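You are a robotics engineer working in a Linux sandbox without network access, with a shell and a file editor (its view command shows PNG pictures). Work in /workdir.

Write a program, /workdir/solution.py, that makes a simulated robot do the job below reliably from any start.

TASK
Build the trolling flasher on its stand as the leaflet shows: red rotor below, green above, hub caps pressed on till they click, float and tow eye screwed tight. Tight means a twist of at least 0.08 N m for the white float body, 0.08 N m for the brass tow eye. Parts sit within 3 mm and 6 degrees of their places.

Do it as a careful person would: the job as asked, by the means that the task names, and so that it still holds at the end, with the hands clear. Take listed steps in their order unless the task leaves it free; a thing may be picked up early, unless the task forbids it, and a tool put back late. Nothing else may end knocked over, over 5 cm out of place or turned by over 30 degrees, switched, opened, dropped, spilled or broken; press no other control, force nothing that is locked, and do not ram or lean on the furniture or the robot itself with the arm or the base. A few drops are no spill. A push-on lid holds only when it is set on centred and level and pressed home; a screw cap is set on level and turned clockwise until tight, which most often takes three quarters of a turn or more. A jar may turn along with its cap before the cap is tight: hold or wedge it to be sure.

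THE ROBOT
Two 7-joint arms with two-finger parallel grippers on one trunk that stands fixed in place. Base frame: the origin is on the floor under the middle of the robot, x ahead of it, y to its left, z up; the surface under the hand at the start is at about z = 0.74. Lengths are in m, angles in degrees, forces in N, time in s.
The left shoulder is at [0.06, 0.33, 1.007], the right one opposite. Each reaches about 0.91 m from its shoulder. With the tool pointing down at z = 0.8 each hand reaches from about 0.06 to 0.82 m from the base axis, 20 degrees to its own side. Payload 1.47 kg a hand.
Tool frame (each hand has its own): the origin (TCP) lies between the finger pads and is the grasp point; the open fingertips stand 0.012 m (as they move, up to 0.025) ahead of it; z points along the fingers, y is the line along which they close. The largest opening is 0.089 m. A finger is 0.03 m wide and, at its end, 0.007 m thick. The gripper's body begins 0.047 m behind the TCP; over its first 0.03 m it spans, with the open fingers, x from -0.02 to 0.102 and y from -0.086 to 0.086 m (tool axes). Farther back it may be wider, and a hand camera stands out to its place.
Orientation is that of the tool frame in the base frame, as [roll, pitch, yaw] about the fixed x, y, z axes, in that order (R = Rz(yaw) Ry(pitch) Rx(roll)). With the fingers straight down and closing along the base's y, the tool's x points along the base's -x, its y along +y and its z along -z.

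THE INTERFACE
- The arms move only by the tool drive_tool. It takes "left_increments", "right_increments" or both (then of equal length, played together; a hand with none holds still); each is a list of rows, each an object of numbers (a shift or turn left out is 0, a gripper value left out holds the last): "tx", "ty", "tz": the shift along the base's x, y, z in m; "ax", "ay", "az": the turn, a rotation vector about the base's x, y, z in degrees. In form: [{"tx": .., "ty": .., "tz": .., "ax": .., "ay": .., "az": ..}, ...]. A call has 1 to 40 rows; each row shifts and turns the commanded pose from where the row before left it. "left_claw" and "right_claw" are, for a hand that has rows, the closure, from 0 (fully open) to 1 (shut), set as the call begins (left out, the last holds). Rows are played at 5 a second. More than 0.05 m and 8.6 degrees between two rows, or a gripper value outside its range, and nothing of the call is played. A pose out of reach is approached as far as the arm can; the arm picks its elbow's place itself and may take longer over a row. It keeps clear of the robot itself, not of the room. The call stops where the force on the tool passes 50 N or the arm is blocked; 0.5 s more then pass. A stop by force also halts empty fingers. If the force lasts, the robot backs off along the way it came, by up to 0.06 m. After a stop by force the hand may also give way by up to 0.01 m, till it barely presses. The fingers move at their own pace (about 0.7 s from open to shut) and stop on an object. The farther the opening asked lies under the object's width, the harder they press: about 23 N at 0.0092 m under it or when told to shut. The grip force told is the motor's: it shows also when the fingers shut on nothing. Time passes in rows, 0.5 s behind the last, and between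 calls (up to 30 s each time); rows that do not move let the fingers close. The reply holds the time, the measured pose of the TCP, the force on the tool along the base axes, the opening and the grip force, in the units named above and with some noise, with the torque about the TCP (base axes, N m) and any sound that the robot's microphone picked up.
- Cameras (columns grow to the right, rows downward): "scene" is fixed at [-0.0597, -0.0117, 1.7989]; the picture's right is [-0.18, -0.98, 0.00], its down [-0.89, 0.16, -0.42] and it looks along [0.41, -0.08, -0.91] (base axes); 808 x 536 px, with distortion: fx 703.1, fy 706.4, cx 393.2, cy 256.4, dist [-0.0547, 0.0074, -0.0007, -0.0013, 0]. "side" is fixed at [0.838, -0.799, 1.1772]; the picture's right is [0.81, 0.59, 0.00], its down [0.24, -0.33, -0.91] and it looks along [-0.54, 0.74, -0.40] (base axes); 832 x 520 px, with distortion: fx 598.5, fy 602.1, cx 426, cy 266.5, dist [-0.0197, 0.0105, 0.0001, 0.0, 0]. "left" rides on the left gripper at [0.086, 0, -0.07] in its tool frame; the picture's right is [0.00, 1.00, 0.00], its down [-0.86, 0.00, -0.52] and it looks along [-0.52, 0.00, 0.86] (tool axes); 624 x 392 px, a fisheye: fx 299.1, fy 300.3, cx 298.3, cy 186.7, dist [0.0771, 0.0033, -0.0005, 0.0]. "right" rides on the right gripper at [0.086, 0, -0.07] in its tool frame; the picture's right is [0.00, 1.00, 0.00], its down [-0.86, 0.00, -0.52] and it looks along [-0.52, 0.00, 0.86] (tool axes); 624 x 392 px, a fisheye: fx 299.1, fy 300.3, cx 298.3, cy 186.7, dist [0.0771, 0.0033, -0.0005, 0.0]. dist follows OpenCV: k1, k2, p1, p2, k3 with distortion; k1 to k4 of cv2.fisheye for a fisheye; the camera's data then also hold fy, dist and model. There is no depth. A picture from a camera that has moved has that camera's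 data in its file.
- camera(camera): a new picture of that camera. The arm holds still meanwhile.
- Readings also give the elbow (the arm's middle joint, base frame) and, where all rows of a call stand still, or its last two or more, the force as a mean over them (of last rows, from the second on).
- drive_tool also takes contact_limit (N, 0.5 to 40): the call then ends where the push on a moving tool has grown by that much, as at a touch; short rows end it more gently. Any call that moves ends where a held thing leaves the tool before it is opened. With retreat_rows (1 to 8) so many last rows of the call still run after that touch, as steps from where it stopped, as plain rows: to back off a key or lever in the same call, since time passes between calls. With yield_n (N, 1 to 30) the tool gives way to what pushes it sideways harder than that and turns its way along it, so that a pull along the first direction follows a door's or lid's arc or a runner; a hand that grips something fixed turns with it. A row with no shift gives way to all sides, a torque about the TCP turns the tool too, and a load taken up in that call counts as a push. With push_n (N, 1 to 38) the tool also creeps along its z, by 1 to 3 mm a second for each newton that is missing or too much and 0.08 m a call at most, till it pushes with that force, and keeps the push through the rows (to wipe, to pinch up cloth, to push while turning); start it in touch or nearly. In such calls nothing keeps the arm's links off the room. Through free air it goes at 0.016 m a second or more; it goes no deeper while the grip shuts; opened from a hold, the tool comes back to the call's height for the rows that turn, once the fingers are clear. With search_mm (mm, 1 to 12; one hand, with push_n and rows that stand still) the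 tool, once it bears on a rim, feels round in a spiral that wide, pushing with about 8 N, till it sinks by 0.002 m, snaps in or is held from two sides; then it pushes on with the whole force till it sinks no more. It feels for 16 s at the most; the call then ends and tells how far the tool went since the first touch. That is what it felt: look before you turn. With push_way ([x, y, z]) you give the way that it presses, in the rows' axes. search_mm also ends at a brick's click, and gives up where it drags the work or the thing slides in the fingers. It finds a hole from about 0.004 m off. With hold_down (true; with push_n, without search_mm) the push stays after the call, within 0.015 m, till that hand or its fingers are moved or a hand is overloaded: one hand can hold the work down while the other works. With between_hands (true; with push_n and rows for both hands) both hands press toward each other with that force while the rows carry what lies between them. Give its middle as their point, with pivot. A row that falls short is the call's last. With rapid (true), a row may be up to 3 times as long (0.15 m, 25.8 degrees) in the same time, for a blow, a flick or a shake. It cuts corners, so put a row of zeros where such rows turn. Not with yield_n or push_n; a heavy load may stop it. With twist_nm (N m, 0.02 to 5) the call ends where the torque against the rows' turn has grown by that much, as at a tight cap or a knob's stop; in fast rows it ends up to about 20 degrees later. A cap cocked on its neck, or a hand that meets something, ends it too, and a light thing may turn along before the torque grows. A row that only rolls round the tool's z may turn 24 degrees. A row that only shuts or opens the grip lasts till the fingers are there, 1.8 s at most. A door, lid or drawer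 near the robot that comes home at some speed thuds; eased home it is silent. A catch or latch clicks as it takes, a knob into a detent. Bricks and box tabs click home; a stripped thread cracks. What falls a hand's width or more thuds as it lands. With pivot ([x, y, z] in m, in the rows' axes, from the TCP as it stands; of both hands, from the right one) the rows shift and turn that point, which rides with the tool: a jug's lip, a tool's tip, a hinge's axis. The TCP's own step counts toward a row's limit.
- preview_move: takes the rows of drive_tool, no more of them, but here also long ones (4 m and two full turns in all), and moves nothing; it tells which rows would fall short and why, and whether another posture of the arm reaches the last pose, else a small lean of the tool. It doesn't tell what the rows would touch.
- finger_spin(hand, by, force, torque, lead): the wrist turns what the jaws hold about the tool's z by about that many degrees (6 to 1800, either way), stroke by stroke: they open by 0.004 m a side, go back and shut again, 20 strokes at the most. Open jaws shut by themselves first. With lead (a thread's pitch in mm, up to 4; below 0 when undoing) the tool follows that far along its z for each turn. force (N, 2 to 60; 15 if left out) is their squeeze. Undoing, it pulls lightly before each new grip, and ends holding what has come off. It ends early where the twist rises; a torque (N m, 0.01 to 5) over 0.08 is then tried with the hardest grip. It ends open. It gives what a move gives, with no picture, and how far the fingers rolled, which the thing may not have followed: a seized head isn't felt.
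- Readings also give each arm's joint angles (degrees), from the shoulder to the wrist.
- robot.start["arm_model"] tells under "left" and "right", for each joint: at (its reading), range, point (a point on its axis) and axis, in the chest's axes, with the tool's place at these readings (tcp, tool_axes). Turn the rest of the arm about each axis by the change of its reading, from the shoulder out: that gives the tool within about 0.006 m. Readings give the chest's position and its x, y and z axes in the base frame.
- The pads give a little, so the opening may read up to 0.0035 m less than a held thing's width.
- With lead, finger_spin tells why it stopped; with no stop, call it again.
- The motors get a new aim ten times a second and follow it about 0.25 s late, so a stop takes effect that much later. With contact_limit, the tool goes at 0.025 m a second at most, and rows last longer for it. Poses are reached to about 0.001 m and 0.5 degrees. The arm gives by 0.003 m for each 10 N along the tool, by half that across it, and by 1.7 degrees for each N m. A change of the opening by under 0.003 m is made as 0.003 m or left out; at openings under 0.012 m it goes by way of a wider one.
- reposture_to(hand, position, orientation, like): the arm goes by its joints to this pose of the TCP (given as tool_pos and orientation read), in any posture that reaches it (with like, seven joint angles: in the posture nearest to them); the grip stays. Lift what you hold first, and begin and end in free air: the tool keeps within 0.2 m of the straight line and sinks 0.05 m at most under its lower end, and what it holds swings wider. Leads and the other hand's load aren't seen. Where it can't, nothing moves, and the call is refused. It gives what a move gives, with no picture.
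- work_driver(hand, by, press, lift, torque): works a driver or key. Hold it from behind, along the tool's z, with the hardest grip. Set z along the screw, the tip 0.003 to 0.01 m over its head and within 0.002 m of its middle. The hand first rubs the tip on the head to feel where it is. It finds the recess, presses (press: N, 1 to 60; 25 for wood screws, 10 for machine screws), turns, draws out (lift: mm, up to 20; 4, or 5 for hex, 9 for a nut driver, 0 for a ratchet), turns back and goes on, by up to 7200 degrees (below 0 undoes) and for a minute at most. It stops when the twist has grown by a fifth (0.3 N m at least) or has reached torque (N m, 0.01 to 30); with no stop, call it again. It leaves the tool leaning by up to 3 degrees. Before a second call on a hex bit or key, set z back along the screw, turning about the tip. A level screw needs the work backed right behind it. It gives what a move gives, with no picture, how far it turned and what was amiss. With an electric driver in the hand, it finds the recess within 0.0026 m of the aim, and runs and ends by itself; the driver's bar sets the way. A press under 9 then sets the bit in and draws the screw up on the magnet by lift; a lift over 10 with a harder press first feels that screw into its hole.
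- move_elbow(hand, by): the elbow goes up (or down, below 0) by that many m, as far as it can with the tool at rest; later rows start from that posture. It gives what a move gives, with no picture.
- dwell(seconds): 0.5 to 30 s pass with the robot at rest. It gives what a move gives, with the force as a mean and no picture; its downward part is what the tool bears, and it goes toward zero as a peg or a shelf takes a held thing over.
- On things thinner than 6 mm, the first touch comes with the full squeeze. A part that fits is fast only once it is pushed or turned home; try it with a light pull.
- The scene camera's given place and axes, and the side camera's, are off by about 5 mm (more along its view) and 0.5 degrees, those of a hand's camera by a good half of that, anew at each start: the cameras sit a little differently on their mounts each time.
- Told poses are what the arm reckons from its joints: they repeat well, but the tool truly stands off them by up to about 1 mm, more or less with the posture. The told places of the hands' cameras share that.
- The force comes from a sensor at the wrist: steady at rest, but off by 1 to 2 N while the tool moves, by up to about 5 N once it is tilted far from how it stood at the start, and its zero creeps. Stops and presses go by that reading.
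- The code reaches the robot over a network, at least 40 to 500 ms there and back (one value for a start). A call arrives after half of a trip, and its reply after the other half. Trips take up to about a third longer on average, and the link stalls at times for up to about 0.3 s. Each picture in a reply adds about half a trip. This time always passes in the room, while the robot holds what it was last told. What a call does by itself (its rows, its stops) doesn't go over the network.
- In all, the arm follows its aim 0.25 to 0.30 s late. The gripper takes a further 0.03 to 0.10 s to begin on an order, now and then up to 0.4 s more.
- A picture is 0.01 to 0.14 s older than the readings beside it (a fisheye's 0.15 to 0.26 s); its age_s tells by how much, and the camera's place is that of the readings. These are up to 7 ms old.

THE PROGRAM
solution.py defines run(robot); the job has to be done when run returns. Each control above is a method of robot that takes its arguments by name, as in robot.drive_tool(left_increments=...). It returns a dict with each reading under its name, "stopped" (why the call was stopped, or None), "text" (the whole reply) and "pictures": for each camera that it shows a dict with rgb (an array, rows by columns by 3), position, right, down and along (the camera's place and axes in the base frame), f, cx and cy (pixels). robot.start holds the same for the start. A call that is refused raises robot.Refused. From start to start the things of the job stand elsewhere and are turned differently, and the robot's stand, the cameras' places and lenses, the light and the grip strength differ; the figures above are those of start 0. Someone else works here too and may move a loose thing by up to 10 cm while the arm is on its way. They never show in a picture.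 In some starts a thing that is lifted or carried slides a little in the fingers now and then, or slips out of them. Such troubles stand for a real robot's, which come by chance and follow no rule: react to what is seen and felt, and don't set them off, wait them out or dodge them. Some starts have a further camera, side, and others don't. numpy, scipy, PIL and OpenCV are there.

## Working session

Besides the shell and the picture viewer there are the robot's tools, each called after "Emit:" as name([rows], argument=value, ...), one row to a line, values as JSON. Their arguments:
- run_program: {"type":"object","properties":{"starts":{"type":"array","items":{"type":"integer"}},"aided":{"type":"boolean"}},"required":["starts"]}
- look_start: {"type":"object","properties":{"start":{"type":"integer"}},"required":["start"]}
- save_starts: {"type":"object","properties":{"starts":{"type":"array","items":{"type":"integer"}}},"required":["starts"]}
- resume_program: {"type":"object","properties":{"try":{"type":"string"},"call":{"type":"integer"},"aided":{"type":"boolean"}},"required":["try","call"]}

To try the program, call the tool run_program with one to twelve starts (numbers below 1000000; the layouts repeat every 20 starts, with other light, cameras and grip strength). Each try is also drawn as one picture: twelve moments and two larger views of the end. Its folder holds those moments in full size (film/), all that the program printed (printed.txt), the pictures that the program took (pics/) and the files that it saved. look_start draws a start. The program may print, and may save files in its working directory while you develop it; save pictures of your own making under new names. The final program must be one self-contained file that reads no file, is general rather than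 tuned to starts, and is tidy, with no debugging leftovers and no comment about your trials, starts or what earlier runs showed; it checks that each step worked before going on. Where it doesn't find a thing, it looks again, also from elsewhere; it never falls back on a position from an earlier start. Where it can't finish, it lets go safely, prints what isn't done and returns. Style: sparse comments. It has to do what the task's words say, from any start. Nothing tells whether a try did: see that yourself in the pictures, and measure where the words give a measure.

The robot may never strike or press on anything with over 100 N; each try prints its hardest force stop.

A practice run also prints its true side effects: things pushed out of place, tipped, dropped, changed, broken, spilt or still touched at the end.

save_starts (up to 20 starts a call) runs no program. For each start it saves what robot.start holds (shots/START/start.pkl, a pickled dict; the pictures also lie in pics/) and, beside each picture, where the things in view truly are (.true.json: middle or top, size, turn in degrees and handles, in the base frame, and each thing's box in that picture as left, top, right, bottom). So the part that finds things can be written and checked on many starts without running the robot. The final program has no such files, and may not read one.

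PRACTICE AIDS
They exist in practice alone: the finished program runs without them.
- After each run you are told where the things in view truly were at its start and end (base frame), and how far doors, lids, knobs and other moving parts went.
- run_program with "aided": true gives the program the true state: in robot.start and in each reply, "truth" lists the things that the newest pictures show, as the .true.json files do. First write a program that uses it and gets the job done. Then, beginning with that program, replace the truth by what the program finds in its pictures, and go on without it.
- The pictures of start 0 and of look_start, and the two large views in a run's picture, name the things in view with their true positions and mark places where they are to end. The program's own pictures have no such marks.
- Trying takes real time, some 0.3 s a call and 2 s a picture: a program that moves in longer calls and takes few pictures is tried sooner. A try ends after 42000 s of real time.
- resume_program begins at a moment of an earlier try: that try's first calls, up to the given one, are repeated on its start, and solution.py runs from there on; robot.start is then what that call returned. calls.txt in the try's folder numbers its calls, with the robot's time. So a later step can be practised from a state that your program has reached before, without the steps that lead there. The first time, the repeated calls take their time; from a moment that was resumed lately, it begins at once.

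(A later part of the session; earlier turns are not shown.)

```bash
cd /workdir && cat src/h_arm.py src/i_hand.py
```

```text
# -------------------------------------------------------------------- arms

HOME = np.array([0, 0, 0, 110, 0, 70, 0.0])
DOWN = np.diag([-1.0, 1.0, -1.0])


def lean_and_yaw(R):
    """Splits tool orientations into a lean from straight down (rotation vector) and a yaw."""
    z = R[..., 2]
    axis = np.cross(-Z, z)
    lean = unit(axis + 1e-9 * X) * np.degrees(np.arctan2(np.linalg.norm(axis, axis=-1), -z[..., 2]))[..., None]
    upright = Rotation.from_rotvec(-lean, degrees=True).as_matrix() @ R @ DOWN
    return lean, np.degrees(np.arctan2(upright[..., 1, 0], upright[..., 0, 0]))


def locks(qa, qb):
    """Whether the wrist comes straight between two postures. Rows wind the arm up there."""
    return np.minimum(np.abs(qa[..., 5]), np.abs(qb[..., 5])) * np.sign(qa[..., 5] * qb[..., 5]) < 8


class Chain:
    """Kinematics of one arm, for many postures at once."""

    def __init__(self, model, chest):
        self.at, self.range = np.array(model['at']), np.array(model['range'])
        self.axes = unit(np.array(model['axis'])) @ chest[:3, :3].T
        self.points = apply(chest, np.array(model['point']))
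        self.tool = chest @ pose(Rotation.from_matrix(np.array(model['tool_axes']).T).as_matrix(), model['tcp'])
        self.skew = np.array([np.cross(np.eye(3), a) for a in self.axes])
        self.shoulder = self.points[0]
        T, _, axes = self.forward(HOME[None])
        self.home_azimuth = heading(T[0, :3, 3] - self.shoulder)
        self.home_yaw = lean_and_yaw(T[0, :3, :3])[1]
        self.sense = np.sign(axes[0, [0, 6], 2])

    def forward(self, q):
        a = np.radians(q - self.at)[..., None, None]
        turns = np.eye(3) + np.sin(a) * self.skew + (1 - np.cos(a)) * (self.skew @ self.skew)
        R, p = np.broadcast_to(np.eye(3), (len(q), 3, 3)), np.zeros((len(q), 3))
        points, axes = np.empty((len(q), 7, 3)), np.empty((len(q), 7, 3))
        for i in range(7):
            points[:, i], axes[:, i] = R @ self.points[i] + p, R @ self.axes[i]
            R = R @ turns[:, i]
            p = points[:, i] - R @ self.points[i]
        T = np.zeros((len(q), 4, 4))
        T[:, :3, :3], T[:, :3, 3], T[:, 3, 3] = R @ self.tool[:3, :3], R @ self.tool[:3, 3] + p, 1
        return T, points, axes

    def azimuth(self, T):
        wrist = T[..., :3, 3] - 0.22 * T[..., :3, 2] - self.shoulder
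        return np.degrees(np.arctan2(wrist[..., 1], wrist[..., 0]))

    def roll(self, T):
        """Yaw of the tool from the middle of the wrist's range."""
        return wrap(lean_and_yaw(T[..., :3, :3])[1] - self.home_yaw - self.azimuth(T) + self.home_azimuth)

    def descend(self, q, goals):
        pull = np.array([0, 0, 2e-5, 0, 3e-6, 0, 0])
        for _ in range(18):
            T, points, axes = self.forward(q)
            miss = np.c_[goals[:, :3, 3] - T[:, :3, 3],
                         0.2 * Rotation.from_matrix(goals[:, :3, :3] @ T[:, :3, :3].transpose(0, 2, 1)).as_rotvec()]
            J = np.concatenate([np.cross(axes, T[:, None, :3, 3] - points), 0.2 * axes], 2)
            H = J @ J.transpose(0, 2, 1) + np.diag(pull + 1e-4)
            step = np.linalg.solve(H, J @ miss[..., None] - (10 * pull * np.radians(q))[..., None])[..., 0]
            q = q + np.degrees(step) * np.minimum(1, 0.5 / (np.abs(step).max(1, keepdims=True) + 1e-9))
            q = np.c_[np.clip(q, *self.range.T)[:, :6], wrap(q[:, 6])]
        room = np.minimum(q - self.range[:, 0], self.range[:, 1] - q)
        cost = 2 * (np.maximum(0, 1 - room / [45, 45, 45, 25, 45, 45, 45]) ** 2).sum(1) + (q[:, 4] / 110) ** 2
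        cost += 3 * np.maximum(0, 1 - np.abs(q[:, 5]) / 25) + np.maximum(0, 1 - q[:, 3] / 60) ** 2 * 8
        bad = (np.linalg.norm(miss, axis=1) > 0.005) | (room.min(1) < 9) | (q[:, 3] < 30)
        return q, np.where(bad, np.inf, cost)

    def solve(self, goals):
        """Elbow-up postures for the tool poses, and a cost for each (infinite where out of reach)."""
        seed = np.tile(HOME, (len(goals), 1))
        seed[:, 0] = self.sense[0] * wrap(self.azimuth(goals) - self.home_azimuth)
        seed[:, 6] = self.sense[1] * self.roll(goals)
        q, cost = self.descend(seed, goals)
        twisted = np.flatnonzero(np.abs(q[:, 4]) > 90)
        if len(twisted):
            seed = q[twisted] * [1, 1, 1, 1, 1, -1, 1] - np.sign(q[twisted, 4:5]) * [0, 0, 0, 0, 180, 0, 180]
            other, other_cost = self.descend(seed, goals[twisted])
            better = other_cost < cost[twisted]
            q[twisted[better]], cost[twisted[better]] = other[better], other_cost[better]
        return q, cost

    def posture(self, T):
        q, cost = self.solve(T[None])
        return q[0] if np.isfinite(cost[0]) else None

    def balls(self, q):
        """Middles of the balls (of BALL_RADII) that stand for the arm and its gripper."""
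        (T,), (p,), (axes,) = self.forward(q[None])
        forearm = axes[4] * np.sign(axes[4] @ (p[4] - p[3]))
        return np.vstack([(p[1] + p[2]) / 2, p[2], p[3], p[4] - np.outer([0.32, 0.24, 0.16, 0.08, 0], forearm),
                          apply(T, [[0, 0, -0.25], [0, 0, -0.17], [0, 0, -0.08], [0, 0, -0.01], [0.086, 0, -0.075]])])


BALL_RADII = np.array([70, 80, 85, 70, 65, 65, 70, 70, 55, 50, 90, 50, 30]) * MM
ARM_BALLS = np.arange(len(BALL_RADII)) < 8


OPEN = 88.9
STILL = [{}]
# The twist (N m) from which a screwed part is tight.
TIGHT = 0.08


class Setback(Exception):
    """Something went wrong that another attempt may mend."""


class Lost(Setback):
    """Things no longer lie where they were seen."""


class Blocked(Setback):
    """An arm finds no way from where it is."""


def line(A, B, step, degrees=6.0):
    far, turned_by = gap(A, B)
    count = max(1, math.ceil(max(far / step, turned_by / degrees) - 1e-6))
    return [between(A, B, (k + 1) / count) for k in range(count)]


def backed(T, distance):
    return shifted(T, -distance * T[:3, 2])


class Hand:
    """One arm with its gripper and camera. Openings are in mm."""

    def __init__(self, rig, name, chain):
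        self.rig, self.name, self.chain = rig, name, chain
        self.side = 1 if name == 'left' else -1
        self.mount, self.cast, self.bias = MOUNT, 0.0, np.zeros(3)
        self.held = self.grip = self.width = self.sets = self.sent = None
        self.tried = []

    def read(self, reply):
        R = Rotation.from_euler('xyz', reply[self.name + '_orientation'], degrees=True).as_matrix()
        self.told = pose(R, reply[self.name + '_tool_pos'])
        self.q = np.array(reply[self.name + '_joint angles'])
        self.opening = reply[self.name + '_opening'] / MM
        self.force = np.array(reply[self.name + '_wrist_force'])
        self.moment = np.array(reply[self.name + '_moment'])

    @property
    def T(self):
        """The tool's pose, as its camera's data have it."""
        return shifted(self.told, self.bias)

    @property
    def order(self):
        """The pose that the arm has been told to keep. Rows count from here."""
        return shifted(self.sent, self.bias)

    @property
    def other(self):
        return self.rig.hands[OTHER[self.name]]

    @property
    def load(self):
        """The held part, as a list of (shape, pose in the tool frame)."""
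        return [(self.held.shape, self.grip)] if self.held else []

    def stance(self, T=None, q=None, opening=None):
        return Stance(self.chain, self.T if T is None else T, self.q if q is None else q,
                      self.opening if opening is None else opening, self.load)

    def call(self, name, path, **arguments):
        """Makes a call that moves along the path. Returns why it was stopped, if it was."""
        stopped = self.rig.call(name, **arguments)['stopped'] or ''
        if stopped: note('stopped', self.name, stopped[:150], self.force, self.moment)
        if "row's line" in stopped:
            fine = path[:1] + [S for A, B in itertools.pairwise(path) for S in line(A, B, 0.3 * MM, 0.3)]
            self.sent = shifted(min(fine, key=lambda S: np.dot(gap(S, self.T), (1 / MM, 1))), -self.bias)
        else:
            self.sent = self.told if stopped or 'push_n' in arguments else shifted(path[-1], -self.bias)
        for hand in (self, self.other):
            if hand.held and (hand.opening < min(hand.width / 3, 1) or hand is self and 'left the' in stopped):
                kind, hand.held = hand.held, None
                raise Lost(f'the {kind.name} slipped out of the fingers')
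        return stopped

    def drive(self, poses, opening=None, rest=0, **options):
        """Goes through the poses. Returns why it was stopped, if it was."""
        poses = [self.order, *poses]
        rows = [dict(zip(('tx', 'ty', 'tz', 'ax', 'ay', 'az'), np.r_[B[:3, 3] - A[:3, 3], turn_of(B @ inv(A))].tolist()))
                for A, B in itertools.pairwise(poses)] + STILL * rest
        poses += poses[-1:] * rest
        if opening is not None:
            options[self.name + '_claw'] = float(np.clip(1 - opening / OPEN, 0, 1))
        for k in range(0, len(rows), 40):
            stopped = self.call('drive_tool', poses[k:k + 41], **{self.name + '_increments': rows[k:k + 40]}, **options)
            if stopped:
                return stopped
        return ''

    def feel(self, goal, step, limit):
        """A straight move that ends at a touch. Tells whether there was one."""
        return bool(self.drive(line(self.order, goal, step), contact_limit=limit))

    def glide(self, goal):
        """A straight move through free air."""
        for leeway in (0.002, 0.006):
            if self.drive(line(self.order, goal, 0.025, 8)):
                break
            if gap(self.T, goal)[0] < leeway:
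                return
            note('glide off', (self.T[:3, 3] - goal[:3, 3]) / MM, self.force)
            self.sent = self.told
        raise Lost(f'the {self.name} arm was held up')

    def jaws(self, opening):
        self.drive([], opening, rest=1)

    def let_go(self, opening=None):
        self.held = None
        self.jaws(opening or max(self.width, self.opening) + 2 * LEEWAY)

    @contextlib.contextmanager
    def leaving(self, opening, way):
        """Whatever happens within, the part stays where it is, and the hand opens and draws back."""
        self.held = None
        try:
            yield
        finally:
            self.jaws(opening)
            self.glide(shifted(self.order, way))

    def reposture(self, T, q):
        """Goes to the posture by the joints. Where the robot declines, rows take it along the same way."""
        angles = Rotation.from_matrix(T[:3, :3]).as_euler('xyz', degrees=True).tolist()
        for share in (0.25, 0.33, 0.5, 1):
            try:
                stopped = self.call('reposture_to', [T], hand=self.name, position=(T[:3, 3] - self.bias).tolist(),
                                    orientation=angles, like=q.tolist())
                break
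            except self.rig.robot.Refused:
                note('reposture refused', share, self.q, q)
                steps = np.linspace(self.q, self.q + share * (q - self.q), 8)
                poses = self.chain.forward(steps)[0]
                poses[:, :3, 3] += self.order[:3, 3] - poses[0, :3, 3]
                stopped = self.drive([S for A, B in itertools.pairwise(poses) for S in line(A, B, 0.025, 7)])
                if stopped:
                    break
        if np.abs(self.q - q).max() > 12: note('posture off', self.q, q)
        if stopped or gap(self.T, T)[0] > 0.01:
            self.sent = self.told
            raise Setback(f'the {self.name} arm was held up')

    def look(self):
        view = View(self.rig.robot.camera(camera=self.name)['pictures'][self.name], self.cast)
        view.tool = view.T @ inv(MOUNT)
        self.bias = view.tool[:3, 3] - self.told[:3, 3]
        view.T = view.tool @ self.mount
        view.hands = gripper(view.tool, self.opening + 0.8)[:2] + gripper(self.other.T, self.other.opening + 0.8)
        return view

    def tune(self, views):
        """Learns the camera's place and colours from some of its views with open fingers, and corrects these."""
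        self.mount, self.cast = calibrate(views, self.opening + 0.8), colour_cast([view.rgb for view in views])
        for view in views:
            view.T, view.cast = view.tool @ self.mount, self.cast
        return views


class Turning:
    """A hand that turns the part between its fingers about its axis. Angles count clockwise from mid-stroke."""

    def __init__(self, hand, part, middle=0):
        self.hand, self.centre, self.axis = hand, part[:3, 3], part[:3, 2]
        hand.drive([], rest=3)
        self.middle, self.idle = turned(hand.T, turn(self.axis * -middle), self.centre), self.twist

    @property
    def reached(self):
        return -turn_of(self.hand.order @ inv(self.middle)) @ self.axis

    @property
    def twist(self):
        return (self.hand.moment + np.cross(self.hand.T[:3, 3] - self.centre, self.hand.force)) @ self.axis

    def to(self, goal, step, sunk=0.0, **options):
        angles = np.linspace(self.reached, goal, math.ceil(abs(goal - self.reached) / step) + 1)[1:]
        poses = [shifted(turned(self.middle, turn(self.axis * -a), self.centre), self.axis * -sunk) for a in angles]
        return self.hand.drive(poses, **options)

    def regrip(self, start, opening):
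        hand = self.hand
        hand.jaws(opening)
        hand.sent = hand.told
        upright = angle(hand.T[:3, 2], -self.axis) < 10
        if self.to(start, 22.5 if upright else 8, rest=3, rapid=upright):
            raise Setback(f'the {hand.name} arm was held up')
        self.idle = self.twist
        hand.jaws(0)
        if abs(hand.opening - hand.width) > 2.5:
            raise Lost('the fingers missed the part to be turned')

    def screw(self, span, opening, turns):
        """Turns stroke by stroke, slowly once it is stiff. Tells whether the part became tight."""
        twist, stiff, stopped = 0, 0, False
        for _ in range(round(turns * 360 / span) + 40):
            if self.reached > span / 2 - 1:
                turns -= span / 360
                if turns < 0:
                    break
                self.regrip(-span / 2, opening)
            if stopped or twist > 0.045:
                stopped = self.to(min(self.reached + 5, span / 2), 6, 0.003, rest=3)
            else:
                stopped = self.to(span / 2, 8.4 if span > 90 else 6, 0.0015, rest=3, twist_nm=0.075)
            twist = self.twist - self.idle
            stiff += twist > 0.045
            note('stroke', turns, self.reached, twist, self.hand.force, self.hand.opening, self.hand.T[:3, 3] / MM)
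            if twist > 1.6 * TIGHT or stiff > 12:
                break
        return twist > 1.2 * TIGHT


class Rig:
    def __init__(self, robot):
        self.robot, start = robot, robot.start
        chest = pose(Rotation.from_matrix(np.array(start['chest axes']).T).as_matrix(), start['chest position'])
        self.hands = {name: Hand(self, name, Chain(start['arm_model'][name], chest)) for name in HANDS}
        self.sounds = ''
        for hand in self.hands.values():
            hand.read(start)
            hand.sent = hand.told

    def call(self, name, **arguments):
        self.reply = reply = getattr(self.robot, name)(**arguments)
        self.sounds += str(reply.get('heard', ''))
        if 'heard' in reply: note('heard', reply['heard'])
        for hand in self.hands.values():
            hand.read(reply)
        return reply


# --------------------------------------------------------- keeping clear

# Straight moves by which a hand gets into free air: back along its fingers, out to its own side, and up.
WAYS_OUT = np.array([(0, 0, 0), (0, 0, 3), (4, 0, 0), (0, 0, 7), (9, 0, 0), (0, 7, 2), (0, 0, 12), (8, 0, 8), (3, 13, 5),
                     (0, 0, 18)]) / 100
BALL_SIDES = unit([[0, 0, -1], [0.87, 0, -0.5], [0, 1, -0.1], [0.7, 0.7, -0.2], [0, -1, -0.3]])


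def apart(these, those, reach):
    """Least distance between two lists of (shape, pose), up to `reach`."""
    if not those:
        return reach
    middles, radii = np.array([apply(T, s.middle) for s, T in those]), np.array([s.radius for s, _ in those])
    for shape, T in these:
        back = inv(T)
        outside = np.linalg.norm(np.maximum(np.abs(apply(back, middles) - shape.middle) - shape.half, 0), axis=1)
        for k in np.flatnonzero(outside < radii + reach):
            other, S = those[k][0], back @ those[k][1]
            reach = other.nearest(apply(inv(S), shape.vertices), shape.nearest(apply(S, other.cloud), reach))
    return reach


class Stance:
    """The room that an arm takes up, with its gripper and what that holds."""

    def __init__(self, chain, T, q, opening, load=()):
        self.bodies = gripper(T, opening) + [(shape, T @ grip) for shape, grip in load]
        self.balls = chain.balls(q)


class Space:
    """What a hand has to keep clear of: the room, some bodies, and stances of the other arm."""

    def __init__(self, room, bodies, others=()):
        self.room, self.bodies, self.others = room, bodies, others

    def of_points(self, points, reach=0.004):
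        flat = points.reshape(-1, 3)
        d, low, high = self.room.distance(flat), flat.min(0), flat.max(0)
        for shape, T in self.bodies:
            middle = apply(T, shape.middle)
            if norm(middle - np.clip(middle, low, high)) < shape.radius + reach:
                local = apply(inv(T), flat)
                near = (np.abs(local - shape.middle) < shape.half + reach).all(1)
                d[near] = np.minimum(d[near], shape.distance(local[near]))
        return d.reshape(points.shape[:-1])

    def of_bodies(self, bodies, reach):
        for shape, T in bodies:
            reach = min(reach, self.room.distance(apply(T, shape.cloud)).min())
        return apart(bodies, self.bodies, reach) if reach > -MM else reach

    def tall(self):
        points = np.vstack([np.empty((0, 3))] + [apply(T, shape.cloud[::6]) for shape, T in self.bodies])
        return points[points[:, 2] > TABLE + 0.06]

    def of_arms(self, stance, reach):
        points = stance.balls[ARM_BALLS, None] + (BALL_RADII[ARM_BALLS, None, None] + 0.01) * BALL_SIDES
        reach = min(reach, self.room.above(points).min())
        reach = (cdist(self.tall, stance.balls[:10]) - BALL_RADII[:10]).min(initial=reach)
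        for other in self.others:
            gaps = cdist(stance.balls, other.balls) - BALL_RADII[:, None] - BALL_RADII
            reach = min(reach, gaps[ARM_BALLS[:, None] | ARM_BALLS].min())
        return reach

    def from_others(self, stance, reach):
        reach = self.of_arms(stance, reach)
        for other in self.others:
            reach = apart(stance.bodies, other.bodies, reach + 0.006) - 0.006 if reach > -MM else reach
        return reach

    def clearance(self, stance, reach=0.012):
        reach = self.from_others(stance, reach)
        return self.of_bodies(stance.bodies, reach) if reach > -MM else reach

    def open_spots(self):
        """The places on the table or a tray, one for each hand, with the most level room round them."""
        middle = self.room.stand[:3, 3]
        spots = middle + box(np.arange(-0.25, 0.1, 0.015), np.arange(-0.45, 0.46, 0.015), (0, 0.012))
        spots = spots[(spots[:, 0] > 0.28) & (np.abs(spots[:, 1] - middle[1]) > 0.13)]
        level, room = np.ones(len(spots), bool), -0.06 * np.linalg.norm(spots - middle, axis=1)
        for radius in np.arange(0.01, 0.085, 0.01):
            ring = spots[level, None] + lathe((radius, 0.006), sides=20)
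            level[level] = ((np.abs(self.of_points(ring, 0.007) - 0.006) < MM) & self.room.allows(ring)).all(1)
            room += 0.01 * level
            if not level.any():
                break
        return [spots[np.where((spots[:, 1] > middle[1]) == left, room, -1).argmax()] for left in (True, False)]

    def route(self, hand, goal, roundabout=False):
        """Legs to the goal: (pose, None) for a straight move, (pose, joint angles) for a move by the joints.

        A roundabout way leads through one more posture, which is sought at random.
        """
        ends = hand.T, goal
        ways = np.array([[shifted(backed(T, back), [0, out * hand.side, up]) for back, out, up in WAYS_OUT] for T in ends])
        qs, costs = (a.reshape(2, len(WAYS_OUT), -1) for a in hand.chain.solve(ways.reshape(-1, 4, 4)))
        usable = np.isfinite(costs[..., 0]) & (np.abs(qs - qs[:, :1]).max(2) < 60)
        if not usable[1, 0]:
            return None
        qs[0], usable[0, 0] = hand.q + qs[0] - qs[0, 0], True
        margins = [self.clearance(hand.stance(T, q)) for T, q in zip(ends, qs[:, 0])]
        if margins[1] < MM:
            return None

        def straight(P, Q, q, margin):
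            return all(self.clearance(hand.stance(T, q)) > margin for T in line(P, Q, 0.012))

        @functools.cache
        def leads_out(end, k):
            return (self.clearance(hand.stance(ways[end, k], qs[end, k])) > 0.01
                    and straight(ends[end], ways[end, k], qs[end, k], min(margins[end], 0.005) - MM))

        def swung(qa, qb):
            count = int(np.abs((qb - qa) * [1, 1, 1, 1, 0.6, 0.6, 0.4]).max() / 2.5) + 3
            steps = np.linspace(qa, qb, count)
            poses = hand.chain.forward(steps)[0]
            points = poses[:, :3, 3]
            stray = np.linalg.norm(points - np.linspace(points[0], points[-1], count), axis=1).max()
            if stray > 0.18 or points[:, 2].min() < points[[0, -1], 2].min() - 0.04:
                return False
            order = np.argsort(np.arange(1, count - 1) * 0.618 % 1) + 1
            return all(self.clearance(hand.stance(poses[k], steps[k])) > 0.009 for k in order)

        far, turned_by = gap(*ends)
        if far < 0.3 * MM and turned_by < 0.3:
            return []
        if (far < 0.08 and turned_by < 30 and np.abs(hand.q - qs[1, 0]).max() < 45 and not locks(hand.q, qs[1, 0])
                and straight(*ends, qs[1, 0], min(margins) - 2 * MM)):
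            return [(goal, None)]
        detours = np.linalg.norm(WAYS_OUT, axis=1) + WAYS_OUT.any(1) * (0.06 + locks(qs, qs[:, :1]))
        pairs = sorted(itertools.product(*map(np.flatnonzero, usable)), key=lambda k: detours[0, k[0]] + detours[1, k[1]])
        pairs = ((a, b) for a, b in pairs if leads_out(0, a) and leads_out(1, b))
        rng = np.random.default_rng(0)
        for a, b in itertools.islice(itertools.cycle(pairs), 800) if roundabout else pairs:
            swings = [(ways[1, b], qs[1, b])]
            if roundabout:
                via = qs[0, a] + rng.random() * (qs[1, b] - qs[0, a]) + rng.normal(size=7) * [22, 20, 0, 22, 25, 22, 30]
                via = np.clip(via, *(hand.chain.range + [15, -15]).T)
                swings.insert(0, (hand.chain.forward(via[None])[0][0], via))
                if via[3] < 40 or self.clearance(hand.stance(*swings[0]), 0.025) < 0.02:
                    continue
            if all(swung(qa, qb) for qa, qb in itertools.pairwise([qs[0, a]] + [q for _, q in swings])):
                return [(ways[0, a], None)] * bool(a) + swings + [(goal, None)] * bool(b)
        return None
```

```bash
cd /workdir && cat src/j_plan.py src/k_tower.py
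```

```text
# ------------------------------------------------------------------ grasps

# Room (mm a side) between pads and part before a grip, and on letting go.
GAPE, LEEWAY = 2.5, 2.5
STANDOFF, LIFT = 0.05, 0.022


def face(x=(0, 0), y=(0, 0), z=(0, 0)):
    return box(*[np.linspace(a, b, int((b - a) / 1.2) + 1) for a, b in (x, y, z)])


def pinches(kind):
    """Ways to squeeze a part: closing direction, width, points between the pads, step between grasps, and a cost.

    The part can be set on from those that cost less than 0.5.
    """
    if kind.sort == 'keel':
        return [(Y, 12, face(x=(-18, 18), z=(0, 32)), 4, 0), (X, 36, face(y=(-6, 6), z=(0, 32)), 4, 0.3),
                (X, 5, face(z=(34, 86)), 5, 1), (Y, 5, face(z=(34, 86)), 5, 1)]
    if kind.sort == 'bead':
        return [(Y, 14.8, face(z=(1.5, 10.5)), 2, 0), (Z, 12, lathe((5, 6), sides=12), 3, 0.7)]
    if kind.sort == 'hub':
        return [(turn(Z * a) @ Y, *pinch) for a in range(0, 90, 15)
                for pinch in ((15, face(z=(11.5, 24)), 3, 0), (56, face(z=(0, 11.5)), 3, 0.3))]
    if kind.sort == 'cap':
        return [(Y, 17.4, face(z=(1.5, 10.3)), 1.5, 0), (Y, 47, face(z=(-2, 3.5)), 3, 1)]
    if kind.sort == 'float':
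        return [(Y, 5, face(z=(46, 110)), 6, 0), (Y, 30, face(z=(15, 35)), 4, 0.5), (Y, 16, face(z=(0, 7.4)), 3, 0.7)]
    if kind.sort == 'eye':
        return [(Y, 4, face(x=(-10, 10), z=(13, 28)), 3, 0),
                (X, 26, face(y=(-2, 2), z=(13, 19)), 3, 1), (Z, 29.7, face(x=(-6, 6), y=(-2, 2), z=(14.85, 14.85)), 3, 1.2),
                *[(turn(Z * a) @ X, 14, face(z=(0, 7.5)), 1.5, 0.5) for a in range(0, 180, 30)]]
    pitch = turn(X * (30 if kind.colour == RED else -30))
    return [(Y, 12, face(x=(-7.5, 11), z=(0, 11)), 2, 0),
            (pitch @ Z, 1, face(x=(22, 62), y=(-12, 12))[::3] @ pitch.T + [0, 0, 5.5], 6, 0.7),
            (Y, 8, face(x=(-4, 4), z=(-9, 0)), 3, 0.5), (X, 8, face(y=(-4, 4), z=(-9, 0)), 3, 0.5)]


def pad_places(faces, cloud, width, step):
    """Where the pads' ends may lie (x and z of the tool's axes, in which the points are given), with a cost for each."""
    reach = int((np.ptp(faces[:, 0]) / 2 + 13) / step)
    x = (faces[:, 0].min() + faces[:, 0].max()) / 2 + step * np.arange(-reach, reach + 1)
    z = np.arange(faces[:, 2].min() + 3.5, faces[:, 2].max() + 3.7 + step, min(step * 0.7, 4))
    grid = len(z), len(x)
    x, z = (a.reshape(-1, 1) for a in np.meshgrid(x, z))
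    weight = np.clip(np.minimum(14.7 - np.abs(faces[:, 0] - x), 19.4 - np.abs(faces[:, 2] - z + 20.6)) / 2.5, 0, 1)
    share = weight / (weight.sum(1, keepdims=True) + 1e-9)
    middle = share @ faces
    spread = np.sqrt(np.maximum(share @ (faces ** 2).sum(1) - (middle ** 2).sum(1), 0)) * weight.max(1)
    out, aside, ahead = np.abs(cloud[:, 1] - faces[0, 1]) - width / 2, np.abs(cloud[:, 0] - x), cloud[:, 2] - z
    finger = np.maximum(np.maximum(aside - 15, ahead), out - GAPE - np.where(ahead < -9, 14, 7.2))
    palm = np.maximum(aside - 32, ahead + finger_tip(width) + 47) - 3
    spare = np.minimum(np.where(out > 0.4, finger, 9), palm).min(1)
    cost = 2.5 / (spread + 0.01) + 0.015 * np.abs(middle[:, 0] - x[:, 0]) + 0.25 * np.maximum(0, 3 - spare)
    cost = np.where((spread > 1.3) & (spare > 1), cost, 99).reshape(grid)
    shallower = np.minimum.accumulate(np.vstack([np.full(grid[1], 99), cost[:-1]]))
    return np.c_[x, z, cost.ravel()][(cost < shallower - 0.02).ravel()]


class Grasps:
    """Poses of the tool in a part's frame. Those of one family differ only by a shift."""

    def __init__(self, rows):
        self.T, self.width, self.cost, self.sets, family = (np.array(column) for column in zip(*rows))
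        _, self.first, self.family = np.unique(family, return_index=True, return_inverse=True)

    def fingers(self, gape):
        """Points on the fingers' ends, in the part's frame."""
        x, side, out, z = np.array([*itertools.product((-14, 0, 14), (-1, 1), (0, 7.2 + gape), (0,)),
                                    *itertools.product((-15, 15), (-1, 1), (5,), (-9, -20))]).T
        tips = np.array([finger_tip(w) for w in self.width])[:, None]
        local = np.stack(np.broadcast_arrays(x, side * (self.width[:, None] / 2 + out), tips + z), -1) * MM
        return local @ self.T[:, :3, :3].transpose(0, 2, 1) + self.T[:, None, :3, 3]


@functools.cache
def grasps_of(kind):
    cloud = np.vstack([kind.shape.cloud, kind.shape.edge[kind.shape.sharp]]) / MM
    rows, families = [], itertools.count(0, 2)
    for closing, width, faces, step, extra in pinches(kind):
        for a in range(0, 360, 10 if kind.sort == 'vane' and not extra else 15):
            R = turn(closing * a) @ frame(closing, -Z if abs(closing[2]) < 0.8 else X)[:3, :3]
            family, y = next(families), faces[0] @ R[:, 1]
            for x, z, cost in pad_places(faces @ R, cloud @ R, width, step):
                T = pose(R, R @ [x, y, z - finger_tip(width)] * MM)
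                straight = a == 0 and abs(x) < 0.1
                sets = extra < 0.5 and (straight or kind.sort not in ('cap', 'float', 'eye'))
                rows += [(T @ pose(turn(Z * 180 * k)), width, cost + extra, sets, family + k) for k in (0, 1)]
    return Grasps(rows)


def rough_grasps(kind, T):
    """Grasps from above on whatever sticks out farthest. They only serve to move a part into the open."""
    rows = []
    for yaw in range(0, 360, 10):
        R = (inv(T) @ pointing_down(yaw, Z))[:3, :3]
        cloud, core = kind.shape.cloud @ R / MM, kind.core @ R / MM
        for x, tip in itertools.product(core[0] + np.arange(-16, 17, 4), cloud[:, 2].max() - np.array([1.2, 3, 6, 13.5])):
            inside = cloud[(np.abs(cloud[:, 0] - x) < 15) & (cloud[:, 2] < tip)]
            if len(inside) > 5 and cloud[:, 2].min() > tip - 60:
                low, high = inside[:, 1].min(), inside[:, 1].max()
                these, those = (inside[np.abs(inside[:, 1] - y) < 1][:, ::2] for y in (low, high))
                askew = np.linalg.norm(these[:, None] - those, axis=2).min() / (high - low + 1)
                if askew < 0.5 and high - low < 70:
                    G = pose(R, R @ [x, (low + high) / 2, tip - finger_tip(high - low)] * MM)
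                    rim = min(min(tip - side[:, 1].min(), 15 - np.abs(side[:, 0] - x).min()) for side in (these, those))
                    lever = abs((these[:, 0].mean() + those[:, 0].mean()) / 2 - core[0])
                    rows.append((G, high - low, 8 * askew + 5 / (rim + 0.5) + lever / 10, False, yaw))
    return Grasps(rows) if rows else grasps_of(kind)


def rests(kind, up, spots, drop, space):
    """Free poses of a part that hangs with `up` upward a little over the spots."""
    turns = [turn(Z * yaw) @ swing(up, Z) for yaw in range(0, 360, 30)]
    height = drop - ((kind.shape.vertices - kind.shape.middle) @ up).min()
    poses = [pose(R, spot + Z * height - R @ kind.shape.middle) for spot in spots for R in turns]
    return np.array([T for T in poses if space.of_bodies([(kind.shape, T)], 0.002) > 0.5 * MM])


def twins(kind, T):
    """The poses in which a part looks just as it does in this one."""
    poses = [T @ pose(turn(Z * a)) for a in range(0, 360, kind.spin or 15)]
    if kind.sort == 'bead':
        poses += [S @ pose(turn(X * 180), Z * 12 * MM) for S in poses]
    return np.array(poses)


def unspun(kind, T, before):
    """A round part's new pose, without the turn about its axis that no picture can show."""
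    return T if kind.spin else pose(swing(before[:3, 2], T[:3, 2]) @ before[:3, :3], T[:3, 3])


def cheapest(bounds, exact, tries=400):
    """The best of exact(i), a tuple that begins with a cost no less than bounds[i], or None."""
    best = None
    for i in np.argsort(bounds, kind='stable')[:tries]:
        if bounds[i] >= (best[0] - 0.15 if best else np.inf):
            break
        found = exact(i)
        if found and (not best or found[0] < best[0]):
            best = found
    return best


def crowding(clear):
    return np.where(clear > 0.7 * MM, 0.35 * np.maximum(0, 3.5 - clear / MM), np.inf)


class Holds:
    """How well a hand can take a part at one of some places, or set it on there, with each grasp."""

    def __init__(self, hand, grasps, places, space, setting):
        self.hand, self.grasps, self.places, self.space, self.setting = hand, grasps, places, space, setting
        self.gape = LEEWAY if setting else GAPE
        tools = places[:, None] @ grasps.T[grasps.first]
        lean = np.degrees(np.arccos(np.clip(-tools[..., 2, 2], -1, 1)))
        tried = (lean < 78) & (np.bincount(grasps.family, grasps.sets) >= setting)
        self.q, cost = np.zeros((*lean.shape, 7)), np.full(lean.shape, np.inf)
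        if tried.any():
            self.q[tried], cost[tried] = hand.chain.solve(tools[tried])
        cost += 6 * np.maximum(0, (space.room.stand[1, 3] - tools[..., 1, 3] + 0.2 * tools[..., 1, 2]) * hand.side)
        for T in () if setting else hand.tried:
            cost += 1.2 * ((tools[..., :3, :3] * T[:3, :3]).sum((2, 3)) > 2.85)
        self.loose = np.where(grasps.sets >= setting, (cost + (lean / 50) ** 2)[:, grasps.family], np.inf)
        self.bounds, self.fingers = self.loose.copy(), grasps.fingers(self.gape)
        for bounds, T in zip(self.bounds, places):
            ok = np.isfinite(bounds)
            if ok.any():
                bounds[ok] += crowding(space.of_points(apply(T, self.fingers[ok])).min(1))
        self.bound, self.known = self.bounds.min(0), {}

    def check(self, place, g):
        T, q = self.places[place] @ self.grasps.T[g], self.q[place, self.grasps.family[g]]
        opening = self.grasps.width[g] + 2 * self.gape
        near = self.space.of_bodies(gripper(T, self.grasps.width[g])[:1], 0.004)
        way = Z if self.setting else -T[:3, 2]
        for shift in (0 * Z, 0.012 * way, 0.028 * way, STANDOFF * way, LIFT * Z):
            if near > 0.7 * MM:
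                stance = Stance(self.hand.chain, shifted(T, shift), q, opening)
                near = min(near, self.space.of_bodies(stance.bodies[1:], 0.008) - 0.003,
                           self.space.of_arms(stance, 0.004), self.space.of_bodies(stance.bodies[:1], 0.004))
        if near > 0.7 * MM and self.hand.chain.posture(shifted(T, STANDOFF * way)) is not None:
            return max(self.bounds[place, g], self.loose[place, g] + crowding(near)), self.places[place]

    def exact(self, g):
        """Cost and place for one grasp, or None."""
        if g not in self.known:
            self.known[g] = cheapest(self.bounds[:, g], lambda place: self.check(place, g))
        return self.known[g]


def taking_over(G, width, ends, only=None):
    """Cost and grasp for a hand that takes a part over from the grasp G and then sets it on."""
    grasps, giver = ends.grasps, gripper(G, width + 2 * LEEWAY)
    spread = np.degrees(np.arccos(np.clip(grasps.T[:, :3, 2] @ G[:3, 2], -1, 1)))
    loose = np.where((spread > 55) & (spread < 145), grasps.cost + ((spread - 90) / 45) ** 2, np.inf)
    bounds = loose + ends.bound
    ok = np.flatnonzero(np.isfinite(bounds))
    if len(ok):
        points = apply(inv(G), ends.fingers[ok].reshape(-1, 3))
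        bounds[ok] += crowding(giver[0][0].distance(points).reshape(len(ok), -1).min(1) - MM)

    def exact(g):
        near, opening = 0.005, grasps.width[g] + 2 * GAPE
        for a, b in ((0, 0), (0.012, 0), (0, 0.012), (0.03, 0), (0, 0.03)):
            if near > 1.7 * MM:
                these, those = gripper(backed(G, a), width + 2 * LEEWAY), gripper(backed(grasps.T[g], b), opening)
                near = min(apart(these[:1], those[:1], near), apart(these[1:], those, 0.009) - 0.004,
                           apart(these[:1], those[1:], 0.009) - 0.004)
        end = near > 1.7 * MM and ends.exact(g)
        return end and (max(bounds[g], loose[g] + end[0] + crowding(near - MM)), g)

    return cheapest(bounds, exact, 25) if only is None else exact(only) or None


# Who takes a part with which grasp, the part's pose for that, and what for: to 'set' it on, 'pass' it on or 'move' it.
Pick = collections.namedtuple('Pick', 'cost hand grasps g place purpose')


def plan_pick(starts, purpose, bounds, onward, limit=np.inf):
    """The cheapest Pick, or None. onward(hand, g) costs what follows, at no less than bounds(hand)."""
    best = None
    for hand, start in starts.items():
        def exact(g):
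            first = start.exact(g)
            last = first and onward(hand, g)
            return last and Pick(start.grasps.cost[g] + first[0] + last[0], hand, start.grasps, g, first[1], purpose)

        least = start.grasps.cost + start.bound + bounds(hand)
        found = cheapest(np.where(least < limit, least, np.inf), exact)
        if found and found.cost < limit:
            best, limit = found, found.cost
    return best


def plan_fetch(starts, ends):
    """How to pick a part up so that this hand, or after it the other, can set it on."""
    def passed(hand, g):
        found = taking_over(ends[hand].grasps.T[g], ends[hand].grasps.width[g], ends[hand.other])
        return found and (found[0] + 2,)

    direct = plan_pick(starts, 'set', lambda hand: ends[hand].bound, lambda hand, g: ends[hand].exact(g))
    return plan_pick(starts, 'pass', lambda hand: (ends[hand].grasps.cost + ends[hand.other].bound).min() + 2.6, passed,
                     direct.cost if direct else np.inf) or direct


# The grasp and the stroke (degrees) to turn a built part with. The float's rod has to pass the gripper's housing.
WRENCHES = {sort: (Grasps([(T, width, 0, False, 0)]), span) for sort, T, width, span in (
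    ('float', pointing_down(0, Z * 0.025) @ pose(turn(Y * -30)) @ pose(None, [0.003, 0, -0.014]), 30, 60),
    ('eye', pointing_down(0, Z * (14 + finger_tip(4)) * MM), 4, 180))}


def plan_stroke(hand, part, space):
    """The cost of the best stroke with which the hand can turn a built part, and its poses and postures."""
    grasp, span = WRENCHES[part.kind.sort]
    holds = Holds(hand, grasp, np.array([part.T @ pose(turn(Z * -a)) for a in range(0, 360, 15)]), space, False)
    costs = np.array([(np.isfinite(bound) and holds.check(k, 0) or [np.inf])[0] for k, (bound,) in enumerate(holds.bounds)])
    strokes = (np.arange(0, 360, part.kind.spin or 15)[:, None] + np.arange(0, span + 1, 15)) % 360 // 15
    q = holds.q[:, 0]
    costs = np.where(np.abs(np.diff(q[strokes], axis=1)).max((1, 2)) < 35, costs[strokes].max(1), np.inf)
    return costs.min(), [(holds.places[k] @ grasp.T[0], q[k]) for k in strokes[costs.argmin()]]


def plan_meeting(giver, G, width, space):
    """Where in the air the other hand can take the giver's part with the grasp G: the part's pose, or None."""
    taker, own = giver.other, inv(giver.grip)
    local = frame(own[:3, 2] - G[:3, 2], own[:3, 2] + G[:3, 2], (own[:3, 3] + G[:3, 3]) / 2)
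    across, centre = -Y * giver.side, space.room.stand[:3, 3]
    places, bounds = [], []
    for x, y, z, yaw, pitch in itertools.product((-0.1, 0), (-0.24, -0.16, 0.16, 0.24), (0.09, 0.14, 0.2, 0.27),
                                                 (-30, 0, 30), (-25, 0)):
        spot = np.array([np.mean([T[0, 3] for _, T in space.room.trays]) + 0.03 + x, centre[1] + y, TABLE + z])
        R = turn(Z * yaw) @ turn(Y * pitch)
        places.append(frame(R @ across, R @ -Z, spot) @ inv(local))
        bounds.append(5 * z + 2 * norm(spot - giver.T[:3, 3]))
    places = np.array(places)
    (qa, first), (qb, second) = giver.chain.solve(places @ own), taker.chain.solve(places @ G)

    def exact(i):
        held = giver.stance(places[i] @ own, qa[i])
        stances = [held, Stance(giver.chain, backed(places[i] @ own, STANDOFF), qa[i], giver.opening + 2 * LEEWAY),
                   Stance(taker.chain, places[i] @ G, qb[i], width + 2 * GAPE),
                   Stance(taker.chain, backed(places[i] @ G, STANDOFF), qb[i], OPEN)]
        if (all(space.clearance(stance, 0.02) > 0.018 for stance in stances)
                and Space(space.room, [], [held]).of_arms(stances[2], 0.01) > 0.005):
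            return bounds[i], places[i]

    bounds = bounds + first + second
    found = cheapest(bounds, exact)
    return found and found[1]


def outlooks():
    """Tool poses whose camera looks at the origin, each with the camera's direction from there and a cost."""
    rows = []
    for yaw, rise, far, roll, off in itertools.product(range(0, 360, 15), (12, 22, 35, 50, 65), (0.15, 0.18, 0.22, 0.28),
                                                       (-50, 0, 50), (-20, -5, 10)):
        R = turn(Z * yaw) @ turn(Y * rise)
        T = frame(R @ Z, R @ X, R @ X * -far) @ pose(turn(Z * roll) @ turn(X * off)) @ inv(MOUNT)
        rows.append((T, R @ -X, (far - 0.15) * 14 + (angle(T[:3, 2], -Z) / 75) ** 2))
    return [np.array(column) for column in zip(*rows)]


OUTLOOKS, OUTLOOK_SIDES, OUTLOOK_COSTS = outlooks()
OUTERMOST = np.vstack([box((-15, 15), (-50, 50), (12,)), box((0,), (-80, 80), (-45,)), box((-22, 32), (-53, 53), (-47, -110)),
                       box((-57, 104), (0,), (-85,))]) * MM


def plan_look(hand, points, space, bodies, banned=(), side=None, apart_by=80, rise=40):
    """A pose from which the hand's camera shows the points past the bodies, from `apart_by` degrees off a side."""
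    centre = points.mean(0)
    poses = np.concatenate([OUTLOOKS, [shifted(hand.T, -centre)]])
    poses[:, :3, 3] += centre
    camera = hand.T @ MOUNT
    far, aim = norm(camera[:3, 3] - centre), angle(camera[:3, 2], centre - camera[:3, 3])
    sides = np.vstack([OUTLOOK_SIDES, unit(camera[:3, 3] - centre)])
    bounds = np.r_[OUTLOOK_COSTS, (far - 0.15) * 14 if aim < 24 else np.inf]
    bounds += ((np.degrees(np.arcsin(sides[:, 2])) - rise) / 35) ** 2
    if side is not None:
        bounds += ((np.degrees(np.arccos(np.clip(sides @ unit(side), -1, 1))) - apart_by) / (0.45 * apart_by)) ** 2
    bounds += 12 * np.maximum(0, 0.1 - (poses[:, :3, 3] - 0.1 * poses[:, :3, 2] - space.room.stand[:3, 3])[:, 1] * hand.side)
    bounds += np.abs(hand.chain.roll(poses) - hand.chain.roll(hand.T)) / 300
    for T in banned:
        bounds[(np.linalg.norm(poses[:, :3, 3] - T[:3, 3], axis=1) < 0.04) & (poses[:, :3, 2] @ T[:3, 2] > 0.93)] = np.inf
    tried = np.flatnonzero(bounds < bounds.min() + 6)
    around = Space(space.room, space.bodies + [body for other in space.others for body in other.bodies[1:]])
    corners = OUTERMOST @ poses[tried, :3, :3].transpose(0, 2, 1) + poses[tried, None, :3, 3]
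    bounds[tried[around.of_points(corners, 0.02).min(1) < 0.018]] = np.inf
    bounds += 2 * np.maximum(0, poses[:, :2, 2] @ unit(hand.chain.shoulder - centre)[:2])
    tried = np.argsort(bounds)[:300]
    q, cost = hand.chain.solve(poses[tried])

    def exact(i):
        T = poses[tried[i]]
        eye = apply(T, MOUNT[:3, 3])
        if space.clearance(hand.stance(T, q[i], OPEN), 0.014) > 0.012:
            hidden = np.any([shape.hides(apply(inv(S), eye), apply(inv(S), points), -4 * MM)
                             for shape, S in bodies + gripper(T, OPEN)[:1]], 0)
            return bounds[tried[i]] + cost[i] + 3 * hidden.mean(), T

    found = cheapest(bounds[tried] + cost, exact, 150)
    return found and found[1]


# --------------------------------------------------------------- the tower

# The leaflet's order, with the height (mm) of each part's seat above the table.
STEPS = [('keel', 16), ('bead', 48), ('red hub', 60), *[('red vane', 72)] * 4, ('red cap', 84.5), ('float', 96.7),
         ('bead', 140.7), ('green hub', 152.7), *[('green vane', 164.7)] * 4, ('green cap', 177.2), ('bead', 187.6), ('eye', 201.2)]
SCREWED = ('float', 'eye')
KEEL_ROD = Shape([(vertices / MM, colour) for vertices, colour in KEEL.solids[1:]])


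def bodies_of(things):
    return [(thing.shape, thing.T) for thing in things]


class Tower:
    """What has been built on the stand so far."""

    def __init__(self, room):
        self.room, self.parts = room, []

    @property
    def wanted(self):
        return KINDS[STEPS[len(self.parts)][0]]

    @property
    def complete(self):
        return len(self.parts) == len(STEPS)

    def needs(self, kind):
        return sum(name == kind.name for name, _ in STEPS[len(self.parts):])

    def last(self, *sorts):
        return next((part for part in reversed(self.parts) if part.kind.sort in sorts), None)

    def seats(self):
        """The poses in which the next part is at home."""
        if self.wanted.sort != 'vane':
            seat = shifted(self.room.stand, Z * STEPS[len(self.parts)][1] * MM)
            step = self.wanted.spin if self.wanted.sort in ('keel', 'hub') else 15
            return np.array([seat @ pose(turn(Z * a)) for a in range(0, 360, step)])
        holes = [T @ pose(None, [HOLE_RADIUS, 0, 0.012]) for T in twins(self.last('hub').kind, self.last('hub').T)]
        return np.array([T for T in holes if all(gap(T, part.T)[0] > 0.005 for part in self.parts)])

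    def top(self):
        """The height at which the next part begins to go in."""
        if self.wanted.sort in ('keel', 'vane'):
            return self.seats()[0, 2, 3] + (0.016 if self.wanted.sort == 'keel' else 0.01)
        shaft = self.last('keel', 'float')
        return apply(shaft.T, shaft.shape.vertices)[:, 2].max()

    def entry(self):
        return self.top() - self.seats()[0, 2, 3]

    def touches(self, point):
        return any(part.shape.distance(apply(inv(part.T), point[None]))[0] < 3 * MM for part in self.parts)

    def spins(self):
        """The angles by which the top rotor may have spun unseen: the likelier ones, then the others."""
        if not any(part.kind.sort == 'hub' for part in self.head()):
            return []
        blades = [part.T[:3, 0] for part in self.head() if part.kind.sort == 'vane']
        period = 360 if norm(sum(blades)) > 0.5 else 180 if len(blades) == 2 else 90
        return [(-36, -24, -12, 12, 24, 36), range(48, period - 47, 12)][:1 + (period > 90)]

    def head(self):
        """The topmost parts that turn as one."""
        base = self.last('float') or self.last('hub') or self.last('keel')
        return self.parts[self.parts.index(base):] if base else []

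    def landmark(self, F):
        """The shape, in the frame F, by which the next seat is found, and the bodies that only stand in the way."""
        head = self.head()
        if not head:
            return joined([(STAND, inv(F) @ self.room.stand)]), self.room.trays
        bodies = bodies_of(head) + [(KEEL_ROD, self.parts[0].T)] * (head[0].kind.sort == 'hub')
        rest = [part for part in self.parts[1:] if part not in head]
        return joined([(shape, inv(F) @ T) for shape, T in bodies]), bodies_of(rest) + [(STAND, self.room.stand)]

    def move(self, D):
        for part in self.parts:
            part.T = D @ part.T
        self.room.stand = D @ self.room.stand

    def follow(self, D):
        """Takes over how a sighting found the top of the tower shifted, and its rotor spun."""
        centre = np.r_[self.room.stand[:2, 3], self.parts[-1].T[2, 3] if self.parts else TABLE]
        for part in self.head() if self.spins() else ():
            part.T = turned(part.T, turn(Z * heading(D[:3, 0])), centre)
        self.move(pose(None, (apply(D, centre) - centre) * [1, 1, 0]))


def sits(kind, T, seat):
    """Whether a part in this pose is at home on the seat, or on the thread that leads there."""
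    if kind.sort == 'bead' and T[2, 2] < 0:
        T = twins(kind, T)[-1]
    x, y, z = apply(inv(seat), T[:3, 3])
    if kind.sort in SCREWED:
        return max(abs(z), math.hypot(x, y)) < 5 * MM
    askew = gap(T, seat)[1] if kind.sort in ('keel', 'vane') else angle(T[:3, 2], seat[:3, 2])
    return abs(z) < 2.5 * MM and math.hypot(x, y) < 3.5 * MM and (askew < 6 or kind.sort == 'bead')
```

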